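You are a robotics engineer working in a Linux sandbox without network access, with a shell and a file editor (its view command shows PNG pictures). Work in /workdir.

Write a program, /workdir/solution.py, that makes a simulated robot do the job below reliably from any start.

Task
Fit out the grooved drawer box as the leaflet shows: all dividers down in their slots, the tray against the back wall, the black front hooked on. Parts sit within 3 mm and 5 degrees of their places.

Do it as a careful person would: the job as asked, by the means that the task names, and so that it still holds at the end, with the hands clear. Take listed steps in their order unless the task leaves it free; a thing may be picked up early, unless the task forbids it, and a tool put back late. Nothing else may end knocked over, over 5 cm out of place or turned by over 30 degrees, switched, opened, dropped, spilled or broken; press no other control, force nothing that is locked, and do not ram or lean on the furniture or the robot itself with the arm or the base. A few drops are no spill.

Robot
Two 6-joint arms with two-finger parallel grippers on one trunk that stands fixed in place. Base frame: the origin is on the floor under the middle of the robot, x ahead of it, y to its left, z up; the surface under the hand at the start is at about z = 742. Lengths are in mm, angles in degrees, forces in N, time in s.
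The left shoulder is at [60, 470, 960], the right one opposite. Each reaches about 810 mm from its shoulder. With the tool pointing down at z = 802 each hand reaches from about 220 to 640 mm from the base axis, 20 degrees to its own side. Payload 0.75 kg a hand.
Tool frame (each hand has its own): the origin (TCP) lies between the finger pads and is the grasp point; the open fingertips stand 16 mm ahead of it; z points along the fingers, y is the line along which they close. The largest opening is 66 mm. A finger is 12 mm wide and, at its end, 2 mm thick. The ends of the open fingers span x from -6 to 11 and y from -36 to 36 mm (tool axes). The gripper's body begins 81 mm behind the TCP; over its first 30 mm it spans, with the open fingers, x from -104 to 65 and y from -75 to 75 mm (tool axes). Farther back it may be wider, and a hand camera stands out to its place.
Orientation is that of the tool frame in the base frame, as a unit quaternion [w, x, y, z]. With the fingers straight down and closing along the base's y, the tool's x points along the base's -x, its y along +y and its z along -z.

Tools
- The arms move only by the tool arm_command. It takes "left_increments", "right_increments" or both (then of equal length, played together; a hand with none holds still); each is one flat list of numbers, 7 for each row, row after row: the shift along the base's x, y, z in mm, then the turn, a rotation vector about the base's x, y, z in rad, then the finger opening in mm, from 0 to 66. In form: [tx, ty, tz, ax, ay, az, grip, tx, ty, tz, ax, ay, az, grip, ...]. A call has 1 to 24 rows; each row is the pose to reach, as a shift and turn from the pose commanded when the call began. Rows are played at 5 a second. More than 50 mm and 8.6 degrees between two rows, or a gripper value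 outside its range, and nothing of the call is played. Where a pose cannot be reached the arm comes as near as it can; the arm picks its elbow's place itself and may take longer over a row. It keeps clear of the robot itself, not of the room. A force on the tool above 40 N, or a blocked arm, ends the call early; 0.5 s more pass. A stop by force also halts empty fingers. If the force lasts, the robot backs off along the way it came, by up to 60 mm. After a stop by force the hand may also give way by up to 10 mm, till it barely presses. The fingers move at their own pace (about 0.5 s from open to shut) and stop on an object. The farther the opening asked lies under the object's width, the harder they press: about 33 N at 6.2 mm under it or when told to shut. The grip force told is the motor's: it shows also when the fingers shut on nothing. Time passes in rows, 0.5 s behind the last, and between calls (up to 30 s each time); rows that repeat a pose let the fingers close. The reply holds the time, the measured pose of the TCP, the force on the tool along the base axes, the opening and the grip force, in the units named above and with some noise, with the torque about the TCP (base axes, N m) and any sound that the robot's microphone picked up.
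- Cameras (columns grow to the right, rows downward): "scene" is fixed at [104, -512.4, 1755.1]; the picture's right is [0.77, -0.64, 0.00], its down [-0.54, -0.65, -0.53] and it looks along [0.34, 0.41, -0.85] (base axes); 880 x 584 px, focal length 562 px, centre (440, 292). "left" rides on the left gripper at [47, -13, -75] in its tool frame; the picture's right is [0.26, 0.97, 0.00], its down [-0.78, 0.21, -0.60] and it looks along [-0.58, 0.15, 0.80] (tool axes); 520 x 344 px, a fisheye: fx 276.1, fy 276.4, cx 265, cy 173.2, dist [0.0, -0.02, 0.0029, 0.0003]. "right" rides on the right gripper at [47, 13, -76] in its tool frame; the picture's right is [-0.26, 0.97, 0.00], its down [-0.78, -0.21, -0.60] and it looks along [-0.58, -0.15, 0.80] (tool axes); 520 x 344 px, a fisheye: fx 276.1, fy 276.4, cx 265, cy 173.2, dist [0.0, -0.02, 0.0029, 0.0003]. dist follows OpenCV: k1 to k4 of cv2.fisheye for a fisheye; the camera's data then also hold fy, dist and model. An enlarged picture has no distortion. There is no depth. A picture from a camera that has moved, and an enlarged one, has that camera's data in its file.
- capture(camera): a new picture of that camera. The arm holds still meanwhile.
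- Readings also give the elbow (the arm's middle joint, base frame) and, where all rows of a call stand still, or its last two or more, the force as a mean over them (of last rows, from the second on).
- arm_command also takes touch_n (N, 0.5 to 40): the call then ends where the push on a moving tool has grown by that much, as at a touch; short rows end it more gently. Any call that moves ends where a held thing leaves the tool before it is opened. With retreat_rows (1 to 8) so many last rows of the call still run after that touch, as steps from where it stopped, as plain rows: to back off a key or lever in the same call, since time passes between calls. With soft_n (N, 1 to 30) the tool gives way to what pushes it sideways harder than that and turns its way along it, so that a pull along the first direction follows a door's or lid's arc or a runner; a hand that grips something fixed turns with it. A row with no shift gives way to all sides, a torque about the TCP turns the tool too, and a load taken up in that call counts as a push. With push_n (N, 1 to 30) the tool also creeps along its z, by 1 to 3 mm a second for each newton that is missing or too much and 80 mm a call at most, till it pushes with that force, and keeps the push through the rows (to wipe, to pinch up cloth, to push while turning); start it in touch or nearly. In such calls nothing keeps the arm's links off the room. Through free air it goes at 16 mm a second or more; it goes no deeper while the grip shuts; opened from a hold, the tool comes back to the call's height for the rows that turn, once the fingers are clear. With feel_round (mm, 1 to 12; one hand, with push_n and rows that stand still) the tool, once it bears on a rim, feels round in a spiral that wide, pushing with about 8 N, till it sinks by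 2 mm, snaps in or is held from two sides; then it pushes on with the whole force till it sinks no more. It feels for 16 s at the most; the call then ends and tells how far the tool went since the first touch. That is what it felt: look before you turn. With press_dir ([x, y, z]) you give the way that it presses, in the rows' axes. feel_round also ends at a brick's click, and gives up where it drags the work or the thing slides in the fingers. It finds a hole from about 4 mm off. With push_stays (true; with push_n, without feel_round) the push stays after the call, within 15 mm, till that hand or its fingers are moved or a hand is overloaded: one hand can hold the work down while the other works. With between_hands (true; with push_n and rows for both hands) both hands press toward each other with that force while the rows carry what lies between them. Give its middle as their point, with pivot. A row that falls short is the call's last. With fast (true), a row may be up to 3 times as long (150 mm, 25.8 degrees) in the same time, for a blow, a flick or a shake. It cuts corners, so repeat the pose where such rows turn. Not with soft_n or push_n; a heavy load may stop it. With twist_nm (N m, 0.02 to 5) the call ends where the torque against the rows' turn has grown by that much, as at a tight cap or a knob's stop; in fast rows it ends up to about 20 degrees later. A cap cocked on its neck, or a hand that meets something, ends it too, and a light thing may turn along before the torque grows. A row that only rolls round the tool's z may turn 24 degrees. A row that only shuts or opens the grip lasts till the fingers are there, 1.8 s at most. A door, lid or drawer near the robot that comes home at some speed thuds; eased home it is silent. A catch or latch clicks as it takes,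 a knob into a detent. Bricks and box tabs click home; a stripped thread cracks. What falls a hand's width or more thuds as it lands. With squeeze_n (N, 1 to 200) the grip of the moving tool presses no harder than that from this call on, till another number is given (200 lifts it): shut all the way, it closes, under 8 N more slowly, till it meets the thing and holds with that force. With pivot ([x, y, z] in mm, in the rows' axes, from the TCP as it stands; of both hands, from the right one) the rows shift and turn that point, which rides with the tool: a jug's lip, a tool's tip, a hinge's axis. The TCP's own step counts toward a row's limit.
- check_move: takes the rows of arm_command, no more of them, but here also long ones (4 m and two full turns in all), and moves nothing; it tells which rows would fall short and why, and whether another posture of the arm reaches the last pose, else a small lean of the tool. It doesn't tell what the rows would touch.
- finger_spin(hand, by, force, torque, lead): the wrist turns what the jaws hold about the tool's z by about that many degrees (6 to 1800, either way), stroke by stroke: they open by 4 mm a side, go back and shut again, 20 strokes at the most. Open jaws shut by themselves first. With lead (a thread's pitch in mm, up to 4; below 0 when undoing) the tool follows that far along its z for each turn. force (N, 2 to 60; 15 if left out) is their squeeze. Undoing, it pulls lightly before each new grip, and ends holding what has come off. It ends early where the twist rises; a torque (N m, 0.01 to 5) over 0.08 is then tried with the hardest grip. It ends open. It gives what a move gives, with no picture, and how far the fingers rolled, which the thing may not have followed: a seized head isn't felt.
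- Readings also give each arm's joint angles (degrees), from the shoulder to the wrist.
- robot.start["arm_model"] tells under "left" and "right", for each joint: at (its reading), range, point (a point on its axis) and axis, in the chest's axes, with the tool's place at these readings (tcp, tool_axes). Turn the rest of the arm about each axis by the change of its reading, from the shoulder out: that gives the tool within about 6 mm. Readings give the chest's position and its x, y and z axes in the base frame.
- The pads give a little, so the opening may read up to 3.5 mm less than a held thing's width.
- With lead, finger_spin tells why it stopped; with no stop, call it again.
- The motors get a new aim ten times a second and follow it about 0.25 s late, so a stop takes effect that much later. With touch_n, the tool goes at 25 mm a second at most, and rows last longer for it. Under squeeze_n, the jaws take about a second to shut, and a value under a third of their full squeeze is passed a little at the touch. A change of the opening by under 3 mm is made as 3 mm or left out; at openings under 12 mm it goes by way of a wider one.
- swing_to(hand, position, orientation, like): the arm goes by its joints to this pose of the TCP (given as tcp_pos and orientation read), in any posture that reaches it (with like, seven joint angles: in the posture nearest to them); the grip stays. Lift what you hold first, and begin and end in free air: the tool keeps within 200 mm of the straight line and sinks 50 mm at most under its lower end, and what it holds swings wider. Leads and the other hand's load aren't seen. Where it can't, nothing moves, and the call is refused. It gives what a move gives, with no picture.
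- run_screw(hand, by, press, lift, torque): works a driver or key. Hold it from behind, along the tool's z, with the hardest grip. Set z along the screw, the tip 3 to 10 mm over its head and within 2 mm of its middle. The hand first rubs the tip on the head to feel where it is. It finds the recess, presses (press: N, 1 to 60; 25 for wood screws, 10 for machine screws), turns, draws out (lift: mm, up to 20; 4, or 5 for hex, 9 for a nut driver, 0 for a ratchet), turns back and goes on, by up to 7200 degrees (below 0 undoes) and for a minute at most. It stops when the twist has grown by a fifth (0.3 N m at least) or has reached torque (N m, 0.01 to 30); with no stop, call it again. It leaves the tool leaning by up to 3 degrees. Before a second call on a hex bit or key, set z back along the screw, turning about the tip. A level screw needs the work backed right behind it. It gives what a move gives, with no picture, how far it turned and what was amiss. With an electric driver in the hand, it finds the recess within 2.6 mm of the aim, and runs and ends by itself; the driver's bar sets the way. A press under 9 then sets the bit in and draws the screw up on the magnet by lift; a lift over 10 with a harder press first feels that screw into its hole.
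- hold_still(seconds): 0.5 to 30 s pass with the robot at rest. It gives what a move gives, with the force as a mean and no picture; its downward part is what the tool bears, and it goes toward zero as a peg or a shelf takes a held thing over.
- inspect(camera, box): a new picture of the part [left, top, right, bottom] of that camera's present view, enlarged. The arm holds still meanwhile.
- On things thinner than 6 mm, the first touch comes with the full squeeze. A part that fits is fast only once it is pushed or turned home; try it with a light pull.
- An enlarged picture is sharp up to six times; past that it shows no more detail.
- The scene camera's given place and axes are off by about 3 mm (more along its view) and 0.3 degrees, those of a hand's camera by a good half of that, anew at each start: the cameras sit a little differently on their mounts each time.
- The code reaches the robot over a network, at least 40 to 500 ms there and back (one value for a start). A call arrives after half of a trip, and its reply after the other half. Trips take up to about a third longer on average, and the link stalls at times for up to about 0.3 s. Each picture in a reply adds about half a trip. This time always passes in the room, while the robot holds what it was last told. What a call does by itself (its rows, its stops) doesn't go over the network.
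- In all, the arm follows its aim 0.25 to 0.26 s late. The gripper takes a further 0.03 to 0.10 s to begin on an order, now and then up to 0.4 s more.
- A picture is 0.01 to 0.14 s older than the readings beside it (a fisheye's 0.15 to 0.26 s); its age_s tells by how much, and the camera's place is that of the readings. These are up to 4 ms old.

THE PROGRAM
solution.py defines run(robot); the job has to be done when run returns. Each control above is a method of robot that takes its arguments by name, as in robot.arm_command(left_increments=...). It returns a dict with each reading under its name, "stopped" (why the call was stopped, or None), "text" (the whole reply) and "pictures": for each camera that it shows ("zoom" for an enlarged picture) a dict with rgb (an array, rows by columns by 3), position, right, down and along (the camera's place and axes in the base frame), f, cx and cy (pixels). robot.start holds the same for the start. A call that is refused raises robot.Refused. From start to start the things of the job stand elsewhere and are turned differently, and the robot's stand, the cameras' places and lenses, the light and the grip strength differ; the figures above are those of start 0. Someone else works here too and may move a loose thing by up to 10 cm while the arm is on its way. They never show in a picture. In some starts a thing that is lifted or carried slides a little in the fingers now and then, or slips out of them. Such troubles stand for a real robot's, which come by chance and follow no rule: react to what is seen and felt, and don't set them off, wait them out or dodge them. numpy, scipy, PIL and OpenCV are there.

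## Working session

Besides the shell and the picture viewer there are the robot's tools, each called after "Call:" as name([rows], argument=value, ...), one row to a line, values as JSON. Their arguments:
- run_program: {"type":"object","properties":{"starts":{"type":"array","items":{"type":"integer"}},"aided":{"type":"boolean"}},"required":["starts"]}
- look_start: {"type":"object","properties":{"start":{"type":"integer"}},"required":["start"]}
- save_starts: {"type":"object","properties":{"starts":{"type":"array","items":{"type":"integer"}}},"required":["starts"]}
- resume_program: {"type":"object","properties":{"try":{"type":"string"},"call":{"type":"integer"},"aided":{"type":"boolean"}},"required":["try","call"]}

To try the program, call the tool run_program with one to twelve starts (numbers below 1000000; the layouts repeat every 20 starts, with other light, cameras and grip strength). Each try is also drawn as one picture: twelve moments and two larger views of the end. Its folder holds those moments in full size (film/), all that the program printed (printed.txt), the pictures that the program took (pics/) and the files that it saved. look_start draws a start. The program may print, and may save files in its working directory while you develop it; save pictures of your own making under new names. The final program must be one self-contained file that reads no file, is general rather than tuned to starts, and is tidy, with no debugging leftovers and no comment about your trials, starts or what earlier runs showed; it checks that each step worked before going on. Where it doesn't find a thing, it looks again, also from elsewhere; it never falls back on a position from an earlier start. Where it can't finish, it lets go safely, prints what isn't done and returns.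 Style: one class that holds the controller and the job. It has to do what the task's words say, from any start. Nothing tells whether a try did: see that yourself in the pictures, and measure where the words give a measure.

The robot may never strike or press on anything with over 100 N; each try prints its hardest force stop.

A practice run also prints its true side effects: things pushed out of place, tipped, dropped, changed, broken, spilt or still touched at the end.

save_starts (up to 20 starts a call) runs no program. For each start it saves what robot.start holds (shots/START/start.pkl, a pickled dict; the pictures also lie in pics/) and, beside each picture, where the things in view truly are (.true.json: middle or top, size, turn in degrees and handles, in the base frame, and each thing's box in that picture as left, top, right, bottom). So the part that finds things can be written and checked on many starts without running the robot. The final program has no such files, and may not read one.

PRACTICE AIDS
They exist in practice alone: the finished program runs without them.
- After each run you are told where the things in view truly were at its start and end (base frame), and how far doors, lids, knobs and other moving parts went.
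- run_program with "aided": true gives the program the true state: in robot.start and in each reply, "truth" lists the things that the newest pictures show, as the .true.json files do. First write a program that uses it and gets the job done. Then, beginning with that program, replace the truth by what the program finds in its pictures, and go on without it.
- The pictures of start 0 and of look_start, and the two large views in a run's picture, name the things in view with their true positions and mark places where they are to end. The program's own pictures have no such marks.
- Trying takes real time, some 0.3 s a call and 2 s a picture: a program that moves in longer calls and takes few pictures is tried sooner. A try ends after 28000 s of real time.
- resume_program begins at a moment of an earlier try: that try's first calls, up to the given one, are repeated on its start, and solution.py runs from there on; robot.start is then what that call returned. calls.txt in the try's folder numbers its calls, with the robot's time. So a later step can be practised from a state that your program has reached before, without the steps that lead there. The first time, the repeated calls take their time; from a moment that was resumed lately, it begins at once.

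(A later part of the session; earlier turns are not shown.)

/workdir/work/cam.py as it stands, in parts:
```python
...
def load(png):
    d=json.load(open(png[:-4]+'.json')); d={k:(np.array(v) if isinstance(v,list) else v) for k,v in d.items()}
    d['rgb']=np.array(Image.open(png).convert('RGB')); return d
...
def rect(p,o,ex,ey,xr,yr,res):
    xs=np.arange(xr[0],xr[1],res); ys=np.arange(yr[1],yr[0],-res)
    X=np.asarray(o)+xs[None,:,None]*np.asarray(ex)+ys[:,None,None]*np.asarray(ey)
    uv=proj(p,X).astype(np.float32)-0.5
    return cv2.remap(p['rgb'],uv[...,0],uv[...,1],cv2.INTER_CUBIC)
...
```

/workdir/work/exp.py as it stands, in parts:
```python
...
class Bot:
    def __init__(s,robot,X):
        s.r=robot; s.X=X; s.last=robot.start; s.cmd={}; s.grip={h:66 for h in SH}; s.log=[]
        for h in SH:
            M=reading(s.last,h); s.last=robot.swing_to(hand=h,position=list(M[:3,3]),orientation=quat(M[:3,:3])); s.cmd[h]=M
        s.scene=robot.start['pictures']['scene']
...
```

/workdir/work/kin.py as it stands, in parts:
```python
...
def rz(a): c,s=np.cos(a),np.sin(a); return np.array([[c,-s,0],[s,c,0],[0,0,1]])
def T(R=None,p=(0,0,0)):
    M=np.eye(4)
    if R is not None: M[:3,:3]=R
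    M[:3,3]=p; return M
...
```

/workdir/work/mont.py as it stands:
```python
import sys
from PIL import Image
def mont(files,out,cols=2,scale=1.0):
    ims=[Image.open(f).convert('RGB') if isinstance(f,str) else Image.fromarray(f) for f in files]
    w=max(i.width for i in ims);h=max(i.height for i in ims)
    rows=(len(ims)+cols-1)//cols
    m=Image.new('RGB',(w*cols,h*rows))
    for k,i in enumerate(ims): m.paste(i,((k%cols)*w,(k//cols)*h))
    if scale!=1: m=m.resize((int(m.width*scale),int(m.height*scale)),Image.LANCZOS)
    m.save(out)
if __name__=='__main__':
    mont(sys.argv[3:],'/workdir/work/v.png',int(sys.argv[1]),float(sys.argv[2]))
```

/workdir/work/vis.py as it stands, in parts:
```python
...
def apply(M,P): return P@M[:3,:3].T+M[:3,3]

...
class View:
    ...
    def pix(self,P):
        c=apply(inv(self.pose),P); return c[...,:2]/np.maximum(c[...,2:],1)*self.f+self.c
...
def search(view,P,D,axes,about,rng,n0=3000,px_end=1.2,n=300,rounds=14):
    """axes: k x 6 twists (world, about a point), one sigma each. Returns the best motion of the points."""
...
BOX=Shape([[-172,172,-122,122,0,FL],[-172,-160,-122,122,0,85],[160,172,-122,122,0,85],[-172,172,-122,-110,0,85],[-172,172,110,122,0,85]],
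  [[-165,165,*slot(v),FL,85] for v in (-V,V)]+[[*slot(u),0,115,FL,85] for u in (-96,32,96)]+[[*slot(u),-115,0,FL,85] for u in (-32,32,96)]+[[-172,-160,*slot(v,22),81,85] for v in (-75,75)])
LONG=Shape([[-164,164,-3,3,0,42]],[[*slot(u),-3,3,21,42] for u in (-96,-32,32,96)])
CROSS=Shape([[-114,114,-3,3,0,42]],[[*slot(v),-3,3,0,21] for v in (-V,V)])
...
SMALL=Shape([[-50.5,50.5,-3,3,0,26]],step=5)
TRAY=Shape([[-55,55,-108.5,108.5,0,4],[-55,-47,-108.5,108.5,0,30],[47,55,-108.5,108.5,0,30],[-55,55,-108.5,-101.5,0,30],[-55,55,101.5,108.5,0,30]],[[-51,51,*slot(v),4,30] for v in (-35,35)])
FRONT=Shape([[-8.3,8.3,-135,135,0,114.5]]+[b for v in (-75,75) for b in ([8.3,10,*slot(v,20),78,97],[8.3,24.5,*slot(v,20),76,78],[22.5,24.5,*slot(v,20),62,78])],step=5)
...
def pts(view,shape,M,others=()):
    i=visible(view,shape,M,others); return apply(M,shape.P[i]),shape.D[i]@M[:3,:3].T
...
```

View /workdir/work/v.png

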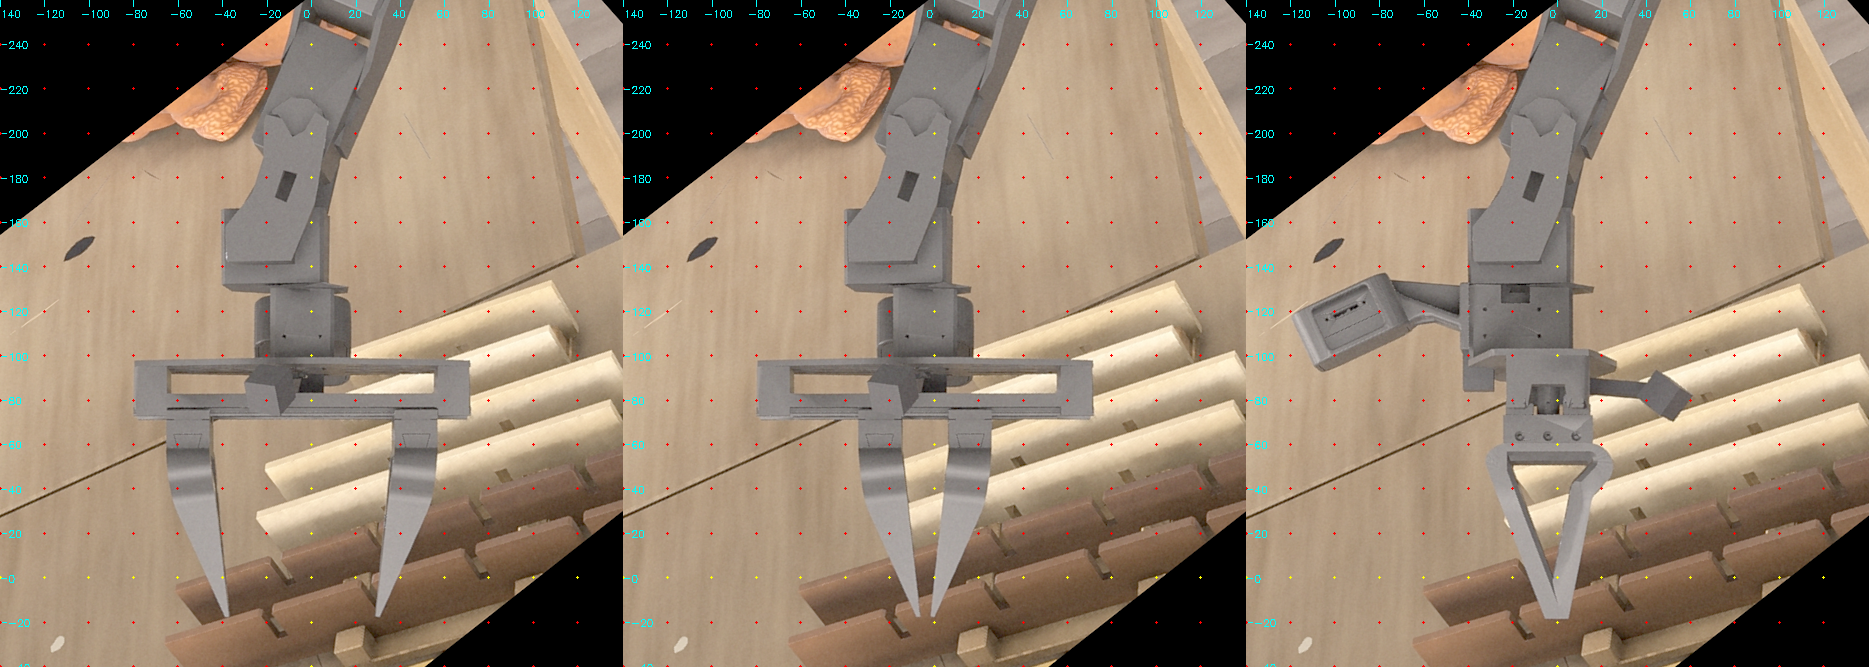

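```bash
cd /workdir/work; cat > a7.py <<'E'
import json,numpy as np,cv2
from cam import *
from vis import *
from mont import mont
np.set_printoptions(precision=2,suppress=True,linewidth=200)
def tone(rgb):
    l=np.log(np.asarray(rgb,np.float32)+8); return np.stack([l[...,1],l[...,0]-l[...,1],l[...,1]-l[...,2]],-1)
S={'grooved drawer box':(BOX,[[x,y,85] for x in range(-150,151,20) for y in(-116,116)]),'long divider':(LONG,[[x,0,42] for x in range(-150,151,12)]),'cross divider':(CROSS,[[x,0,42] for x in range(-100,101,10)]),'tray divider':(SMALL,[[x,0,26] for x in range(-40,41,8)]),'top tray':(TRAY,[[x,y,30] for y in range(-100,101,20) for x in(-51,51)]),'hook-on drawer front':(FRONT,[[0,y,114] for y in range(-120,121,20)])}
out={}
for s in range(20):
    p=load(f'../shots/{s}/pics/000_scene.png'); v=View(p)
    tab=np.median(tone(rect(p,[0,0,741],[0,-1,0],[1,0,0],(-600,700),(330,750),4)).reshape(-1,3),0)
    t=json.load(open(f'../shots/{s}/pics/000_scene.true.json'))['things']; row={}
    for x in t:
        if x['name'] not in S: continue
        sh,F=S[x['name']]; M=T(rz(np.radians(x['yaw'])),[*x['centre'][:2],x['foot_top_z'][0]])
        P,D=pts(v,sh,M)
        if len(P)<5: continue
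        A,sc=search(v,P,D,np.diag([6,6,0,0,0,.02])[[0,1,5]],M[:3,3],np.random.default_rng(0),n0=500,n=100,rounds=8)
        if sc<.42: continue
        u=v.pix(apply(A@M,np.array(F,float))).astype(np.float32)
        c=np.median(tone(cv2.remap(p['rgb'],u[None],None,cv2.INTER_LINEAR))[0],0)-tab
        row[x['name']]=c; out.setdefault(x['name'],[]).append(c)
    print(s,tab,*[f'{k[:5]}{c}' for k,c in row.items()])
for k,c in out.items(): print(k,np.median(c,0),np.std(c,0))
E
python3 a7.py
```

```text
0 [4.39 0.19 0.32] groov[0.27 0.09 0.39] long [-0.39  0.1  -0.04] cross[ 0.61 -0.06 -0.02] top t[-0.05  0.08 -0.08] tray [ 0.81 -0.04  0.03] hook-[-0.9  -0.16 -0.32]
1 [4.58 0.11 0.18] long [-0.53  0.04 -0.06] top t[-0.22  0.08 -0.07] tray [ 0.71 -0.04  0.02] hook-[-1.12 -0.17 -0.33]
2 [4.75 0.2  0.36] groov[0.26 0.06 0.39] long [-0.33  0.05 -0.02] cross[ 0.56 -0.07 -0.04] top t[-0.12  0.08 -0.1 ] tray [ 0.68 -0.09 -0.  ] hook-[-1.09 -0.15 -0.34]
3 [4.69 0.23 0.3 ] groov[0.3  0.07 0.39] long [-0.35  0.1  -0.03] cross[ 0.49 -0.07 -0.03] top t[-0.12  0.1  -0.09] tray [ 0.72 -0.09  0.  ] hook-[-1.11 -0.15 -0.36]
4 [4.69 0.18 0.22] groov[-0.23 -0.12 -0.2 ] cross[-0.24  0.03  0.16] top t[ 0.02  0.07 -0.1 ] tray [ 0.74 -0.07  0.02] hook-[-0.82 -0.13 -0.3 ]
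5 [4.38 0.15 0.28] groov[0.54 0.06 0.3 ] cross[ 0.93 -0.07 -0.04] long [-0.02  0.02 -0.11] tray [ 1.13 -0.11 -0.08] hook-[-0.37 -0.15 -0.27]
6 [4.61 0.22 0.3 ] groov[0.3  0.06 0.37] cross[ 0.53 -0.06 -0.02] long [-0.46  0.08 -0.05] top t[-0.09  0.09 -0.08] tray [ 0.76 -0.06  0.02] hook-[-0.89 -0.15 -0.32]
7 [4.62 0.17 0.32] groov[0.17 0.09 0.39] cross[ 0.52 -0.06 -0.05] top t[-0.09  0.1  -0.08] tray [ 0.77 -0.05  0.02] hook-[-0.98 -0.15 -0.29]
8 [4.56 0.25 0.33] groov[0.36 0.07 0.41] long [-0.23  0.04 -0.09] top t[-0.06  0.08 -0.11] tray [ 0.76 -0.06  0.02] hook-[-0.93 -0.17 -0.33]
9 [4.6  0.21 0.32] groov[0.26 0.08 0.34] cross[-0.18  0.    0.1 ] top t[-0.11  0.08 -0.09] tray [ 0.71 -0.05 -0.01] hook-[-1.04 -0.15 -0.32]
10 [4.65 0.2  0.3 ] groov[0.29 0.07 0.39] long [-0.37  0.08 -0.06] cross[ 0.66 -0.06 -0.03] top t[-0.11  0.1  -0.08] tray [ 0.72 -0.05  0.03] hook-[-1.02 -0.12 -0.35]
11 [4.62 0.18 0.31] groov[0.23 0.07 0.39] long [-0.48  0.07 -0.04] cross[ 0.4  -0.06 -0.02] top t[-0.21  0.08 -0.1 ] tray [ 0.67 -0.06  0.02] hook-[-1.13 -0.15 -0.34]
12 [4.6  0.21 0.36] groov[0.28 0.06 0.37] long [-0.48  0.11 -0.01] cross[ 0.45 -0.05 -0.  ] top t[-0.03  0.09 -0.07] tray [ 0.79 -0.06  0.02] hook-[-0.96 -0.16 -0.36]
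13 [4.65 0.14 0.31] groov[0.35 0.06 0.37] long [-0.32  0.09 -0.05] cross[-0.3   0.04  0.19] top t[-0.05  0.1  -0.07] tray [ 0.8  -0.07  0.  ] hook-[-0.94 -0.16 -0.35]
14 [4.42 0.18 0.28] groov[0.33 0.08 0.36] cross[ 0.72 -0.05  0.01] tray [ 0.85 -0.06 -0.04] hook-[-0.71 -0.16 -0.26]
15 [4.43 0.2  0.28] groov[0.63 0.04 0.25] long [ 0.14  0.01 -0.14] cross[ 0.93 -0.07 -0.05] top t[ 0.23 -0.03 -0.17] tray [ 1.13 -0.19 -0.18] hook-[ 0.3  -0.19 -0.28]
16 [4.58 0.2  0.31] groov[0.3  0.05 0.34] long [-0.37  0.07 -0.03] cross[-0.05  0.    0.14] top t[-0.14  0.09 -0.08] tray [ 0.74 -0.05  0.01] hook-[-1.   -0.14 -0.33]
17 [4.57 0.21 0.36] groov[0.2  0.08 0.37] long [-0.44  0.09 -0.07] cross[ 0.58 -0.05  0.  ] top t[ 0.04  0.04 -0.13] tray [ 0.74 -0.05  0.02] hook-[-0.96 -0.15 -0.33]
18 [4.16 0.16 0.28] groov[0.5  0.05 0.22] long [-0.15  0.08 -0.06] cross[ 0.86 -0.05  0.01] tray [ 1.11 -0.09 -0.1 ]
19 [4.32 0.19 0.32] cross[ 0.05 -0.02  0.1 ] top t[-0.14  0.11 -0.06] tray [ 0.76 -0.05  0.  ] hook-[-1.06 -0.15 -0.36]
grooved drawer box [0.3  0.06 0.37] [0.17 0.05 0.14]
long divider [-0.36  0.08 -0.06] [0.18 0.03 0.03]
cross divider [ 0.59 -0.06 -0.03] [0.39 0.04 0.08]
top tray [-0.09  0.08 -0.08] [0.1  0.03 0.03]
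tray divider [ 0.78 -0.07 -0.04] [0.14 0.03 0.05]
hook-on drawer front [-0.96 -0.15 -0.33] [0.33 0.01 0.03]
```

```bash
mkdir -p /workdir/work/src; cd /workdir/work/src; cat > 1_geometry.py <<'E'
"""Fits out the grooved drawer box: dividers, tray, tray dividers and the hook-on front.

The parts are found by fitting their edges in enlarged pictures. One Kalman filter holds the
places of all things, the errors of the cameras and the errors of the arms' readings.
Lengths are in mm, angles in rad, poses are 4 x 4 matrices.
"""
from itertools import product
from types import SimpleNamespace as Record

import cv2
import numpy as np
from scipy.linalg import block_diag
from scipy.sparse import coo_matrix
from scipy.sparse.csgraph import dijkstra
from scipy.spatial.transform import Rotation

DEG = np.pi / 180


# ---------------------------------------------------------------- poses and solids

def shift(x=0.0, y=0.0, z=0.0):
    M = np.eye(4)
    M[:3, 3] = x, y, z
    return M


def turn(axis, angle):
    """Turn about the axis 0, 1 or 2; an array of angles gives an array of poses."""
    M = np.tile(np.eye(4), np.shape(angle) + (1, 1))
    a, b = (axis + 1) % 3, (axis + 2) % 3
    M[..., a, a] = M[..., b, b] = np.cos(angle)
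    M[..., b, a] = np.sin(angle)
    M[..., a, b] = -np.sin(angle)
    return M


def pose(rotation, position):
    M = shift(*position)
    M[:3, :3] = rotation
    return M


def inverse(M):
    return pose(M[:3, :3].T, -M[:3, :3].T @ M[:3, 3])


def carry(M, points):
    return points @ np.swapaxes(M[..., :3, :3], -1, -2) + M[..., None, :3, 3]


def motion(twist, about=(0.0, 0.0, 0.0)):
    """The move that shifts a point by twist[:3] and turns about it by twist[3:]."""
    R = Rotation.from_rotvec(twist[3:]).as_matrix()
    return pose(R, about - R @ about + twist[:3])


def difference(A, B):
    """Shift and rotation vector that take pose B to pose A."""
    return np.r_[A[:3, 3] - B[:3, 3], Rotation.from_matrix(A[:3, :3] @ B[:3, :3].T).as_rotvec()]


def between(A, B, share):
    return motion(difference(B, A) * share, A[:3, 3]) @ A


def adjoint(M):
    A = np.zeros((6, 6))
    A[:3, :3] = A[3:, 3:] = M[:3, :3]
    A[:3, 3:] = np.cross(M[:3, 3], M[:3, :3].T).T
    return A


def spread(x, y, z, about_x, about_y, about_z):
    """Covariance of a pose, from deviations in mm and degrees."""
    return np.diag(np.square([x, y, z, about_x * DEG, about_y * DEG, about_z * DEG]))


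def unit(v):
    return v / (np.linalg.norm(v, axis=-1, keepdims=True) + 1e-12)


def cuboids(rows):
    return np.array(rows, float).reshape(-1, 3, 2)


def corners(solids):
    return np.array([c for solid in solids for c in product(*solid)])


def blocks(solids, M, grow=0.0):
    """Cuboids at a pose, each as the 3 x 5 array [rotation into it | offset | half size]."""
    out = np.zeros((len(solids), 3, 5))
    out[:, :, :4] = inverse(M)[:3]
    out[:, :, 3] -= solids.mean(2)
    out[:, :, 4] = np.diff(solids)[..., 0] / 2 + grow
    return out


def within(points, solid):
    flat = points @ solid[:, :, :3].reshape(-1, 3).T
    return flat.reshape(points.shape[:-1] + (len(solid), 3)) + solid[:, :, 3]


def gap(points, solid):
    """Distance from each point to the nearest block, negative inside."""
    d = np.abs(within(points, solid)) - solid[:, :, 4]
    return (np.linalg.norm(np.maximum(d, 0), axis=-1) + np.minimum(d.max(-1), 0)).min(-1)


def hidden(eye, points, solid):
    p = within(points, solid)
    way = within(eye, solid) - p + 1e-9
    a, b = (-solid[:, :, 4] - p) / way, (solid[:, :, 4] - p) / way
    enter, leave = np.minimum(a, b).max(-1), np.maximum(a, b).min(-1)
    return ((leave > enter) & (leave > 0) & (enter < 1)).any(-1)


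def shape(solids, cuts=(), colour=None, creases=(1,), shortest=5.0, **more):
    """A body of cuboids less cuts, with sample points along its edges.

    creases tells which edges count, by the quarters of space that are filled around them.
    """
    solids, cuts = cuboids(solids), cuboids(cuts)
    ticks = [np.unique(np.concatenate([solids, cuts])[:, a]) for a in range(3)]
    cells = np.stack(np.meshgrid(*[(t[1:] + t[:-1]) / 2 for t in ticks], indexing="ij"), -1)
    inside = [((cells[..., None, :] > s[:, :, 0]) & (cells[..., None, :] < s[:, :, 1]))
              .all(-1).any(-1) for s in (solids, cuts)]
    filled = np.pad(inside[0] & ~inside[1], 1).astype(int)
    samples = [np.zeros((0, 7))]
    for a, b, c in (0, 1, 2), (1, 0, 2), (2, 0, 1):
        f = filled.transpose(a, b, c)
        crease = np.isin(f[:, 1:, 1:] + f[:, :-1, 1:] + f[:, 1:, :-1] + f[:, :-1, :-1], creases)
        for j, k in zip(*np.nonzero(crease.any(0))):
            for low, high in ticks[a][np.nonzero(np.diff(crease[:, j, k]))[0]].reshape(-1, 2):
                if high - low < shortest:
                    continue
                count = max(1, round((high - low - 4) / 8))
                pitch = (high - low - 4) / count
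                rows = np.zeros((count, 7))
                rows[:, a] = low + 2 + (np.arange(count) + 0.5) * pitch
                rows[:, b], rows[:, c], rows[:, 3 + a] = ticks[b][j], ticks[c][k], pitch / 2
                rows[:, 6] = 1 / max(1, np.sqrt(count))
                samples.append(rows)
    return Record(solids=solids, edges=np.concatenate(samples), colour=colour,
                  height=solids[:, 2].max(), length=2 * solids[:, 0].max(), **more)


def carry_edges(M, edges):
    """Edge samples are rows of point, half the stretch of edge it stands for, and weight."""
    return np.c_[carry(M, edges[:, :3]), edges[:, 3:6] @ M[:3, :3].T, edges[:, 6]]


E
cat > 2_things.py <<'E'
# ---------------------------------------------------------------- the things of the job

TABLE, MAT = 740.0, 742.0
LANE = 110 / 3
HALF_TURN = turn(2, np.pi)

# Mean and deviation of log brightness, log red/green and log green/blue, against the table's.
COLOURS = {"yellow": ([0.35, 0.06, 0.35], [0.35, 0.07, 0.12]),
           "brown": ([-0.2, 0.08, -0.08], [0.35, 0.06, 0.07]),
           "cream": ([0.8, -0.07, -0.03], [0.3, 0.08, 0.11]),
           "black": ([-0.85, -0.15, -0.32], [0.6, 0.07, 0.09])}


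def slot(middle, width=7.0):
    return middle - width / 2, middle + width / 2


def holds(spots, depth, easy, thickness=6.0, side=0.0):
    """Where the fingertips may take a part: along it, below its top and off its middle plane.

    easy is the distance from the middle at which its weight begins to twist it in the fingers.
    """
    return Record(spots=spots, depth=depth, easy=easy, thickness=thickness, side=side)


BOX = shape([[-172, 172, -122, 122, 0, 8], [-172, -160, -122, 122, 0, 85],
             [160, 172, -122, 122, 0, 85], [-172, 172, -122, -110, 0, 85],
             [-172, 172, 110, 122, 0, 85]],
            [[-165, 165, *slot(y), 8, 85] for y in (-LANE, LANE)]
            + [[*slot(x), 0, 115, 8, 85] for x in (-96, 32, 96)]
            + [[*slot(x), -115, 0, 8, 85] for x in (-32, 32, 96)]
            + [[-172, -160, *slot(y, 22), 81, 85] for y in (-75, 75)],
            "yellow", creases=(1, 3), shortest=7.5, sided=True)
LONG = shape([[-164, 164, -3, 3, 0, 40.5], [-164, 164, -1.5, 1.5, 0, 42]],
             [[*slot(x), -3, 3, 21, 42] for x in (-96, -32, 32, 96)],
             "brown", shortest=7.5, sided=False, entry=77,
             holds=holds([-76, -64, -52, -12, 0, 12, 52, 64, 76], 19, 70))
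CROSS = shape([[-114, 114, -3, 3, 0, 42]], [[*slot(x), -3, 3, 0, 21] for x in (-LANE, LANE)],
              "cream", sided=False, entry=77,
              holds=holds(range(-84, 85, 7), 19, 80))
SHORT = shape([[-73.5, 73.5, -3, 3, 0, 42]], [[*slot(-3.7), -3, 3, 0, 21]],
              "cream", sided=True, entry=77,
              holds=holds(range(-49, 50, 7), 19, 70))
TRAY = shape([[-108.5, 108.5, -55, 55, 0, 4], [-108.5, 108.5, -55, -47, 0, 30],
              [-108.5, 108.5, 47, 55, 0, 30], [-108.5, -101.5, -55, 55, 0, 30],
              [101.5, 108.5, -55, 55, 0, 30]], [[*slot(x), -51, 51, 4, 30] for x in (-35, 35)],
             "brown", creases=(1, 3), shortest=7.5, sided=False, entry=35,
             holds=holds([-16, -8, 0, 8, 16], 20, 30, 8, -51))
SMALL = shape([[-50.5, 50.5, -3, 3, 0, 26]], [], "cream", sided=False, entry=26,
              holds=holds(range(-21, 22, 7), 14, 40))
FRONT = shape([[-135, 135, -8.3, 8.3, 0, 114.5]]
              + [[*slot(x, 20), *rest] for x in (-75, 75)
                 for rest in ([8.3, 10, 78, 97], [8.3, 24.5, 76, 78], [22.5, 24.5, 62, 78])],
              [], "black", sided=True, entry=18,
              holds=holds([-16, -8, 0, 8, 16], 22, 14, 18))
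KNOB = cuboids([-14, 14, -32, -8, 43, 71])
RACK = shape([[-68, -46, -125, 125, 0, 22], [46, 68, -125, 125, 0, 22]], creases=(), sided=False)
STAND = shape([[-34, -20, -42, 42, 0, 15], [20, 34, -42, 42, 0, 15]], creases=(), sided=False)
REST = shape([[-130, 130, -30, 30, 0, 8], [-130, -108, -30, 30, 0, 28],
              [108, 130, -30, 30, 0, 28]], creases=(), sided=False)

HOLDERS = {"divider rack": RACK, "front holder": REST, "small holder": STAND}

# In the leaflet's order: shape, holder, place in the holder, what it goes into, its seat there.
ACROSS = turn(2, np.pi / 2)
PARTS = {name: Record(shape=form, holder=holder, stored=stored, host=host, seat=seat)
         for name, form, holder, stored, host, seat in [
    ("long divider 1", LONG, "divider rack", shift(0, -105, 8), "box", shift(0, -LANE, 8)),
    ("long divider 2", LONG, "divider rack", shift(0, -63, 8), "box", shift(0, LANE, 8)),
    ("cross divider 1", CROSS, "divider rack", shift(0, -21, 8), "box", shift(96, 0, 8) @ ACROSS),
    ("cross divider 2", CROSS, "divider rack", shift(0, 21, 8), "box", shift(32, 0, 8) @ ACROSS),
    ("short divider 1", SHORT, "divider rack", shift(0, 63, 8), "box",
     shift(-32, -40.4, 8) @ ACROSS.T),
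    ("short divider 2", SHORT, "divider rack", shift(0, 105, 8), "box",
     shift(-96, 40.4, 8) @ ACROSS),
    ("tray", TRAY, None, None, "box", shift(105, 0, 50) @ ACROSS.T),
    ("tray divider 1", SMALL, "small holder", shift(0, 22, 8), "tray", shift(-35, 0, 4) @ ACROSS),
    ("tray divider 2", SMALL, "small holder", shift(0, -22, 8), "tray", shift(35, 0, 4) @ ACROSS),
    ("front", FRONT, "front holder", shift(0, 0, 8), "box", shift(-181, 0, 5) @ ACROSS.T)]}


# ---------------------------------------------------------------- the arms

HANDS = "left", "right"
SHOULDER = {"left": np.array([60.0, 470, 960]), "right": np.array([60.0, -470, 960])}
ELBOW, FOREARM, WRIST = np.array([59.55, 0, 300]), 300.0, 199.8
FINGERTIP = shift(z=16)
DOWN = turn(1, np.pi)
REACH = 596.0
LOWEST = np.array([-165, -95, 5, -120, 12, -168]) * DEG
HIGHEST = np.array([165, 68, 170, 120, 123, 168]) * DEG
# How far each joint hangs off its command, and how far friction lets it trail to either side.
SAG = np.array([0, 1.1, 0.45, 0, 0, 0]) * DEG
FRICTION = np.array([0.17, 0.75, 0.35, 0.25, 0.25, 0.25]) * DEG

MOUNTING = cuboids([[-250, 180, -600, 600, 790, 835], [-20, 160, 370, 570, 835, 990],
                    [-20, 160, -570, -370, 835, 990]])
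UPPER_ARM = cuboids([[-25, 25, -45, 45, -20, 70], [-18, 18, -18, 18, 70, 250],
                     [-25, 90, -50, 50, 240, 330]])
LOWER_ARM = cuboids([[-25, 25, -50, 50, -25, 70], [-18, 18, -18, 18, 70, 150],
                     [-28, 28, -42, 42, 150, 322]])
GRIPPER = cuboids([[-34, 34, -36, 36, -210, -133], [-44, 16, -25, 25, -135, -99],
                   [-118, -40, -24, 24, -138, -92], [-24, 24, -76, 76, -103, -72]])
LENS = cuboids([20, 62, -26, 26, -94, -68])


def links(hand, q):
    """The poses behind each of the six joints."""
    steps = (shift(*SHOULDER[hand]) @ turn(2, q[0]), turn(1, q[1]), shift(*ELBOW) @ turn(1, q[2]),
             shift(z=FOREARM) @ turn(2, q[3]), turn(1, q[4]), turn(2, q[5]))
    out = [steps[0]]
    for step in steps[1:]:
        out.append(out[-1] @ step)
    return out


def forward(hand, q):
    return links(hand, q)[-1] @ shift(z=WRIST)


def wrist_of(M):
    return M[..., :3, 3] - WRIST * M[..., :3, 2]


def joints(hand, M):
    """Joint angles for tool poses; out of reach, the arm is stretched toward them."""
    w = wrist_of(M) - SHOULDER[hand]
    upper = np.linalg.norm(ELBOW)
    d = np.clip(np.linalg.norm(w, axis=-1), 20, upper + FOREARM - 1)
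    kink = np.arctan2(ELBOW[0], ELBOW[2])
    waist = np.arctan2(w[..., 1], w[..., 0])
    lean = (np.arctan2(np.hypot(w[..., 0], w[..., 1]), w[..., 2]) - kink
            - np.arccos((upper ** 2 + d ** 2 - FOREARM ** 2) / (2 * upper * d)))
    bend = kink + np.arccos((d ** 2 - upper ** 2 - FOREARM ** 2) / (2 * upper * FOREARM))
    W = turn(1, -lean - bend) @ turn(2, -waist) @ M
    return np.stack([waist, lean, bend, np.arctan2(W[..., 1, 2], W[..., 0, 2]),
                     np.arccos(np.clip(W[..., 2, 2], -1, 1)),
                     np.arctan2(W[..., 2, 1], -W[..., 2, 0])], -1)


def stretch_cost(distance):
    """Grows as the wrist comes near the end of its reach."""
    return np.where(distance < REACH, (np.maximum(distance - 555, 0) / 25) ** 2, np.inf)


def finger_size(back):
    """Half width, inner face and outer face of a finger, so far behind its tip."""
    return min(6 + 0.33 * back, 29), 0.09 * back, min(2 + 0.38 * back, 28)


def finger_solids(opening):
    rows = []
    for near, far in (0, 14), (14, 28), (28, 46), (46, 88):
        half, _, outer = finger_size(far)
        rows += [[-half, half, *sorted(side * (opening / 2 + np.array([0.09 * near, outer]))),
                  16 - far, 16 - near] for side in (1, -1)]
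    return cuboids(rows)


def hand_points(opening):
    points = []
    for back in 0, 6, 12, 18, 25, 32, 40, 52, 66:
        half, inner, outer = finger_size(back)
        points += [[x, side * (opening / 2 + y), 16 - back]
                   for x, y, side in product((-half, half), (inner, outer), (1, -1))]
    return np.concatenate([points, corners(GRIPPER), corners(LENS)])


E
cat > 3_pictures.py <<'E'
# ---------------------------------------------------------------- pictures

def camera_pose(picture):
    axes = np.array([picture["right"], picture["down"], picture["along"]]).T
    return pose(Rotation.from_matrix(axes).as_matrix(), picture["position"])


def lens_pixels(lens, local):
    """Pixels in a camera's own, unenlarged picture of points in its frame."""
    side = np.hypot(local[:, 0], local[:, 1]) + 1e-9
    angle = np.arctan2(side, local[:, 2])
    if lens.get("dist") is None:
        radius = np.tan(np.minimum(angle, 1.4))
    else:
        radius = angle * np.polyval([*lens["dist"][::-1], 1], np.minimum(angle, 1.3) ** 2)
    return local[:, :2] * (lens["f"] * radius / side)[:, None] + [lens["cx"], lens["cy"]]


def in_frame(lens, local):
    u = lens_pixels(lens, local)
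    return ((u > 2) & (u < np.array(lens["rgb"].shape[1::-1]) - 2)).all(-1)


def make_view(camera, picture, M):
    rgb = picture["rgb"]
    image = cv2.GaussianBlur(np.log(rgb.astype(np.float32) + 25), (0, 0), 0.9)
    angle, strength = gradients(image, 0.8)
    grain = np.median(strength)
    low = max(0.01, 2.2 * grain) * 1e4
    ridge = cv2.Canny((strength * np.cos(angle) * 1e4).astype(np.int16),
                      (strength * np.sin(angle) * 1e4).astype(np.int16),
                      low, 1.8 * low, L2gradient=True) > 0
    distance = [cv2.distanceTransform(
        np.uint8(~ridge | (np.abs(np.sin(angle - k * np.pi / 12)) > 0.26)), cv2.DIST_L2, 3)
        for k in range(12)]
    return Record(camera=camera, pose=M, rgb=rgb, image=image, distance=np.stack(distance),
                  faint=max(0.012, 2 * grain), f=picture["f"], size=np.array(rgb.shape[1::-1]),
                  centre=np.array([picture["cx"], picture["cy"]]) - 0.5)


def gradients(image, blur):
    gx, gy = (cv2.Sobel(image, cv2.CV_32F, *order) / 8 for order in ((1, 0), (0, 1)))
    xx, yy, xy = (cv2.GaussianBlur(a.sum(-1), (0, 0), blur) for a in (gx * gx, gy * gy, gx * gy))
    return np.arctan2(2 * xy, xx - yy) / 2, np.sqrt(np.hypot(xx - yy, 2 * xy))


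def pixels(view, points):
    local = (points - view.pose[:3, 3]) @ view.pose[:3, :3]
    return local[..., :2] / np.maximum(local[..., 2:], 1) * view.f + view.centre


def in_picture(view, u, border=0):
    return ((u >= border) & (u <= view.size - 1 - border)).all(-1)


def edge_slopes(eye, edges, about):
    """How far a twist about a point moves each edge sample across its line of sight."""
    normal = unit(np.cross(edges[:, 3:6], edges[:, :3] - eye))
    return np.c_[normal, np.cross(edges[:, :3] - about, normal)]


def edge_pixels(view, edges):
    """Pixel, half stretch, normal and pixels per mm of each edge sample."""
    points, stretch = edges[:, :3], edges[:, 3:6]
    u = pixels(view, points)
    along = pixels(view, points + stretch) - u
    normal = unit(along[:, ::-1] * [-1, 1])
    across = pixels(view, points + edge_slopes(view.pose[:3, 3], edges, 0)[:, :3]) - u
    scale = (across * normal).sum(1)
    return u, along, normal * np.sign(scale)[:, None], np.abs(scale) + 1e-6


def edge_offsets(view, edges, slack):
    """For each sample the offset in mm of the best edge near it, its worth, and the tolerance."""
    u, along, normal, scale = edge_pixels(view, edges)
    tolerance = np.maximum(1.0, 0.4 * scale)
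    reach = int(2.5 * slack * np.median(tolerance)) + 3
    steps = np.arange(-reach, reach + 1)
    grid = (u[:, None, None] + steps[:, None, None] * normal[:, None, None]
            + np.linspace(-0.85, 0.85, 7)[:, None] * along[:, None, None]).astype(np.float32)
    profile = cv2.remap(view.image, grid.reshape(len(u), -1, 2), None, cv2.INTER_LINEAR,
                        borderMode=cv2.BORDER_REPLICATE).reshape(len(u), -1, 7, 3).mean(2)
    slope = np.linalg.norm(profile[:, 2:] - profile[:, :-2], axis=-1) / 2
    a, b, c = slope[:, :-2], slope[:, 1:-1], slope[:, 2:]
    peak = (b > a) & (b >= c)
    offset = steps[2:-2] + peak * 0.5 * (a - c) / np.minimum(a - 2 * b + c, -1e-9)
    worth = (peak * b ** 2 / (b ** 2 + view.faint ** 2)
             / (1 + (offset / (slack * tolerance[:, None])) ** 2) ** 2)
    best = np.arange(len(u)), worth.argmax(1)
    return offset[best] / scale, worth[best], tolerance / scale


def rough_fit(view, edges, about, prior, rng):
    """Random search, coarse to fine, for the twist that lays the samples on the picture's edges."""
    edges = edges[rng.permutation(len(edges))[:220]]
    _, _, normal, scale = edge_pixels(view, edges)
    way = np.rint(np.arctan2(normal[:, 1], normal[:, 0]) / (np.pi / 12)).astype(int) % 12
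    root = 1.2 * np.linalg.cholesky(prior + 1e-12 * np.eye(6))
    slopes = edge_slopes(view.pose[:3, 3], edges, about) @ root * scale[:, None]
    power, axes = np.linalg.eigh(slopes.T @ slopes / len(edges))
    swing = np.sqrt(np.maximum(power, 1e-9))
    finest = max(1.2, 0.4 * np.median(scale))
    if swing[-1] < 0.7 * finest:
        return np.zeros(6)
    to_camera = inverse(view.pose)
    arms = (edges[:, :3] - about).astype(np.float32)

    def distances(z):
        twist = z @ root.T
        R = np.float32(to_camera[:3, :3] @ Rotation.from_rotvec(twist[:, 3:]).as_matrix())
        local = arms @ R.swapaxes(1, 2) + np.float32(carry(to_camera, about + twist[:, :3]))[:, None]
        u = np.rint(local[..., :2] / np.maximum(local[..., 2:], 1) * view.f + view.centre)
        x, y = np.clip(u, 0, view.size - 1).astype(int).transpose(2, 0, 1)
        return np.where(in_picture(view, u), view.distance[way, y, x], 99)

    def ranking(tolerance):
        return np.argsort(0.004 * (z * z).sum(1) - (1 / (1 + (d / tolerance) ** 2)).mean(1))

    coarsest = max(1.5 * finest, 0.25 * np.cbrt(np.maximum(swing[-3:], 1).prod()))
    large = coarsest > 2 * finest
    z = rng.normal(size=(3000 if large else 600, 6))
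    z[0] = 0
    d = distances(z)
    for k, tolerance in enumerate(np.geomspace(coarsest, finest, 14 if large else 7)):
        keep = ranking(tolerance)[:max(8, int(60 * 0.82 ** k))]
        z, d = z[keep], d[keep]
        steps = rng.normal(size=(250, 6)) * rng.uniform(0.2, 1, (250, 1))
        fresh = z[rng.integers(len(z), size=250)] + steps * np.minimum(0.5, tolerance / swing) @ axes.T
        z, d = np.concatenate([z, fresh]), np.concatenate([d, distances(fresh)])
    return root @ z[ranking(finest)[0]]


def fine_fit(view, edges, about, prior, twist):
    """Refines a twist; gives it with the information that the picture holds and a score."""
    pull = np.linalg.inv(prior + 1e-12 * np.eye(6))
    for slack in 2.0, 1.4, 1.0, 1.0, 1.0:
        moved = carry_edges(motion(twist, about), edges)
        offset, worth, tolerance = edge_offsets(view, moved, slack)
        slopes = edge_slopes(view.pose[:3, 3], moved, about + twist[:3])
        weighted = slopes.T * worth * edges[:, 6] / (0.7 * tolerance) ** 2
        information = weighted @ slopes
        step = np.linalg.solve(information + pull, weighted @ offset - pull @ twist)
        turned = Rotation.from_rotvec(step[3:]) * Rotation.from_rotvec(twist[3:])
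        twist = np.r_[twist[:3] + step[:3], turned.as_rotvec()]
    return Record(twist=twist, information=information, score=worth.mean(), count=len(edges))


def plan_view(view, height, low, high, pitch):
    """The picture as seen from straight above, on the level plane at that height."""
    x, y = np.meshgrid(np.arange(low[0], high[0], pitch), np.arange(low[1], high[1], pitch))
    points = np.stack([x, y, np.full_like(x, height)], -1)
    u = pixels(view, points).astype(np.float32)
    blur = 0.4 * pitch * view.f / np.linalg.norm(points.mean((0, 1)) - view.pose[:3, 3])
    rgb = cv2.GaussianBlur(view.rgb.astype(np.float32), (0, 0), blur)
    return points, cv2.remap(rgb, u, None, cv2.INTER_LINEAR, borderMode=cv2.BORDER_REPLICATE)


def tones(rgb):
    r, g, b = np.moveaxis(np.log(rgb + 8), -1, 0)
    return np.stack([g, r - g, g - b], -1)


def table_tone(view):
    points, rgb = plan_view(view, TABLE, (330, -700), (760, 600), 8.0)
    return np.median(tones(rgb)[in_picture(view, pixels(view, points))], 0)


def sightings(view, pieces, base, low, high):
    """The likeliest level places of a set of (shape, pose), by the edges and colour of its top."""
    pitch = 2.5
    outline = np.concatenate([carry(M, corners(form.solids)) for form, M in pieces])
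    top, radius = outline[:, 2].max(), int(np.hypot(*outline[:, :2].T).max() / pitch) + 3
    points, rgb = plan_view(view, base + top, np.subtract(low, radius * pitch),
                            np.add(high, radius * pitch), pitch)
    angle, strength = gradients(np.log(rgb + 25), 1.0)
    strength = strength / (strength + 0.04)
    colours = sorted({form.colour for form, _ in pieces})
    tone = tones(rgb) - table_tone(view)
    layers = [strength * np.cos(2 * angle), strength * np.sin(2 * angle)]
    for mean, deviation in (COLOURS[colour] for colour in colours):
        layers.append(np.exp(-0.5 * (((tone - mean) / deviation) ** 2).sum(-1)))
    layers = np.float32(np.dstack(layers) * in_picture(view, pixels(view, points))[..., None])
    scores, yaws = [], np.arange(0, 360, 3) * DEG
    for yaw in yaws:
        pattern = np.zeros((len(colours) + 2, 2 * radius + 1, 2 * radius + 1), np.float32)
        count = 0
        for form, M in pieces:
            edges = carry_edges(turn(2, yaw) @ M, form.edges)
            edges = edges[edges[:, 2] > top - 2]
            x, y = np.rint(edges[:, :2].T / pitch + radius).astype(int)
            twice = 2 * np.arctan2(edges[:, 3], -edges[:, 4])
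            np.add.at(pattern, (0, y, x), np.cos(twice))
            np.add.at(pattern, (1, y, x), np.sin(twice))
            count += len(edges)
            for solid in form.solids:
                face = carry(turn(2, yaw) @ M, corners([solid]))
                if face[:, 2].max() > top - 0.5:
                    hull = cv2.convexHull(np.int32(np.rint(face[:, :2] / pitch + radius)))
                    cv2.fillConvexPoly(pattern[2 + colours.index(form.colour)], hull, 1)
        pattern[:2] *= 1.5 / count
        pattern[2:] /= pattern[2:].sum()
        scores.append(cv2.matchTemplate(layers, np.dstack(pattern), cv2.TM_CCORR))
    best, way = np.max(scores, 0), np.argmax(scores, 0)
    found = []
    for _ in range(4):
        row, column = np.unravel_index(best.argmax(), best.shape)
        place = shift(*points[row + radius, column + radius, :2], base)
        found.append((best[row, column], place @ turn(2, yaws[way[row, column]])))
        cv2.circle(best, (int(column), int(row)), 8, -1, -1)
    return found


E
cd ..; cat > t1.py <<'E'
import json,pickle,time,sys
exec(''.join(open(f'src/{n}.py').read() for n in ('1_geometry','2_things','3_pictures')))
np.set_printoptions(precision=2,suppress=True,linewidth=200)
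for s in map(int,sys.argv[1:]):
    pic=pickle.load(open(f'../shots/{s}/start.pkl','rb'))['pictures']['scene']; v=make_view('scene',pic,camera_pose(pic))
    t={x['name']:x for x in json.load(open(f'../shots/{s}/pics/000_scene.true.json'))['things']}
    out=[]; t0=time.time()
    for name,tn,pieces in (('box','grooved drawer box',[(BOX,np.eye(4))]),('tray','top tray',[(TRAY,np.eye(4))]),*[(h,tn,[(p.shape,p.stored) for p in PARTS.values() if p.holder==h]) for h,tn in zip(HOLDERS,('divider holder','front holder','small holder'))]):
        f=sightings(v,pieces,741,(260,-680),(740,680))
        e=[int(np.hypot(*(M[:2,3]-t[tn]['centre'][:2]))) for sc,M in f] if tn in t else '?'
        out.append(f"{name[:5]} {f[0][0]:.2f}/{f[1][0]:.2f} {e[0] if e[0]=='?' or e[0]<20 else e}")
    print(s,' | '.join(out),'%.1fs'%(time.time()-t0))
E
export OMP_NUM_THREADS=1; python3 t1.py $(seq 0 9) > o1 & python3 t1.py $(seq 10 19) > o2; wait; cat o1 o2
```

```text
0 box 1.29/0.93 9 | tray 1.80/1.31 8 | divid 1.55/1.20 ? | front 1.92/1.75 9 | small 2.10/1.81 8 12.6s
1 box 0.99/0.81 15 | tray 1.74/1.16 12 | divid 0.97/0.97 [896, 945, 872, 919] | front 1.80/1.62 9 | small 1.86/1.45 ? 12.5s
2 box 1.57/1.17 8 | tray 1.80/1.23 7 | divid 1.32/1.09 7 | front 1.90/1.65 4 | small 1.84/1.56 5 12.1s
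3 box 1.78/1.31 4 | tray 1.78/1.29 2 | divid 1.17/1.02 3 | front 1.98/1.72 0 | small 1.93/1.61 ? 12.3s
4 box 1.06/0.75 5 | tray 1.74/1.30 4 | divid 1.24/0.96 9 | front 2.00/1.83 7 | small 2.08/1.74 2 12.4s
5 box 1.33/0.98 2 | tray 1.02/0.89 [927, 925, 925, 872] | divid 1.67/1.49 2 | front 1.17/1.17 [870, 865, 858, 860] | small 1.94/1.88 1 12.3s
6 box 1.29/0.97 5 | tray 1.75/1.29 6 | divid 1.42/1.13 3 | front 2.05/1.82 4 | small 2.03/1.74 5 12.2s
7 box 1.24/0.90 2 | tray 1.71/1.27 2 | divid 0.86/0.83 6 | front 1.83/1.73 6 | small 1.98/1.83 ? 12.6s
8 box 1.85/1.30 7 | tray 1.75/1.27 5 | divid 0.86/0.84 [384, 407, 365, 429] | front 2.03/1.80 ? | small 1.99/1.71 6 13.4s
9 box 1.25/0.99 7 | tray 1.70/1.18 4 | divid 1.01/0.94 ? | front 1.79/1.61 8 | small 1.96/1.76 6 13.4s
10 box 1.49/1.02 6 | tray 1.78/1.28 6 | divid 1.51/1.32 8 | front 2.02/1.77 6 | small 1.96/1.81 5 12.6s
11 box 1.62/1.16 1 | tray 1.73/1.21 3 | divid 1.49/1.18 2 | front 1.96/1.73 ? | small 1.97/1.66 ? 12.5s
12 box 1.56/1.09 0 | tray 1.75/1.21 1 | divid 1.35/1.08 4 | front 1.98/1.73 3 | small 2.09/1.74 2 12.2s
13 box 1.38/1.08 8 | tray 1.73/1.21 4 | divid 1.42/1.17 13 | front 1.97/1.75 5 | small 2.07/1.82 4 12.2s
14 box 1.41/1.08 5 | tray 0.96/0.90 [188, 900, 220, 869] | divid 1.26/1.11 6 | front 1.29/1.25 5 | small 1.99/1.86 5 12.3s
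15 box 1.49/1.20 6 | tray 0.94/0.90 [900, 897, 14, 625] | divid 1.85/1.64 ? | front 1.49/1.35 10 | small 1.88/1.86 [839, 914, 821, 866] 12.1s
16 box 1.08/0.82 7 | tray 1.75/1.23 5 | divid 1.44/1.16 10 | front 2.02/1.79 3 | small 1.90/1.71 7 12.2s
17 box 1.12/0.73 1 | tray 1.69/1.18 2 | divid 1.17/0.96 3 | front 1.88/1.68 2 | small 1.96/1.67 ? 12.6s
18 box 1.05/0.86 10 | tray 0.91/0.86 [925, 925, 695, 929] | divid 1.83/1.63 9 | front 1.38/1.36 [339, 256, 317, 295] | small 1.94/1.90 [875, 833, 799, 16] 13.2s
19 box 1.07/0.77 11 | tray 1.63/1.17 9 | divid 1.05/0.89 7 | front 1.88/1.74 3 | small 1.95/1.72 ? 13.6s
```

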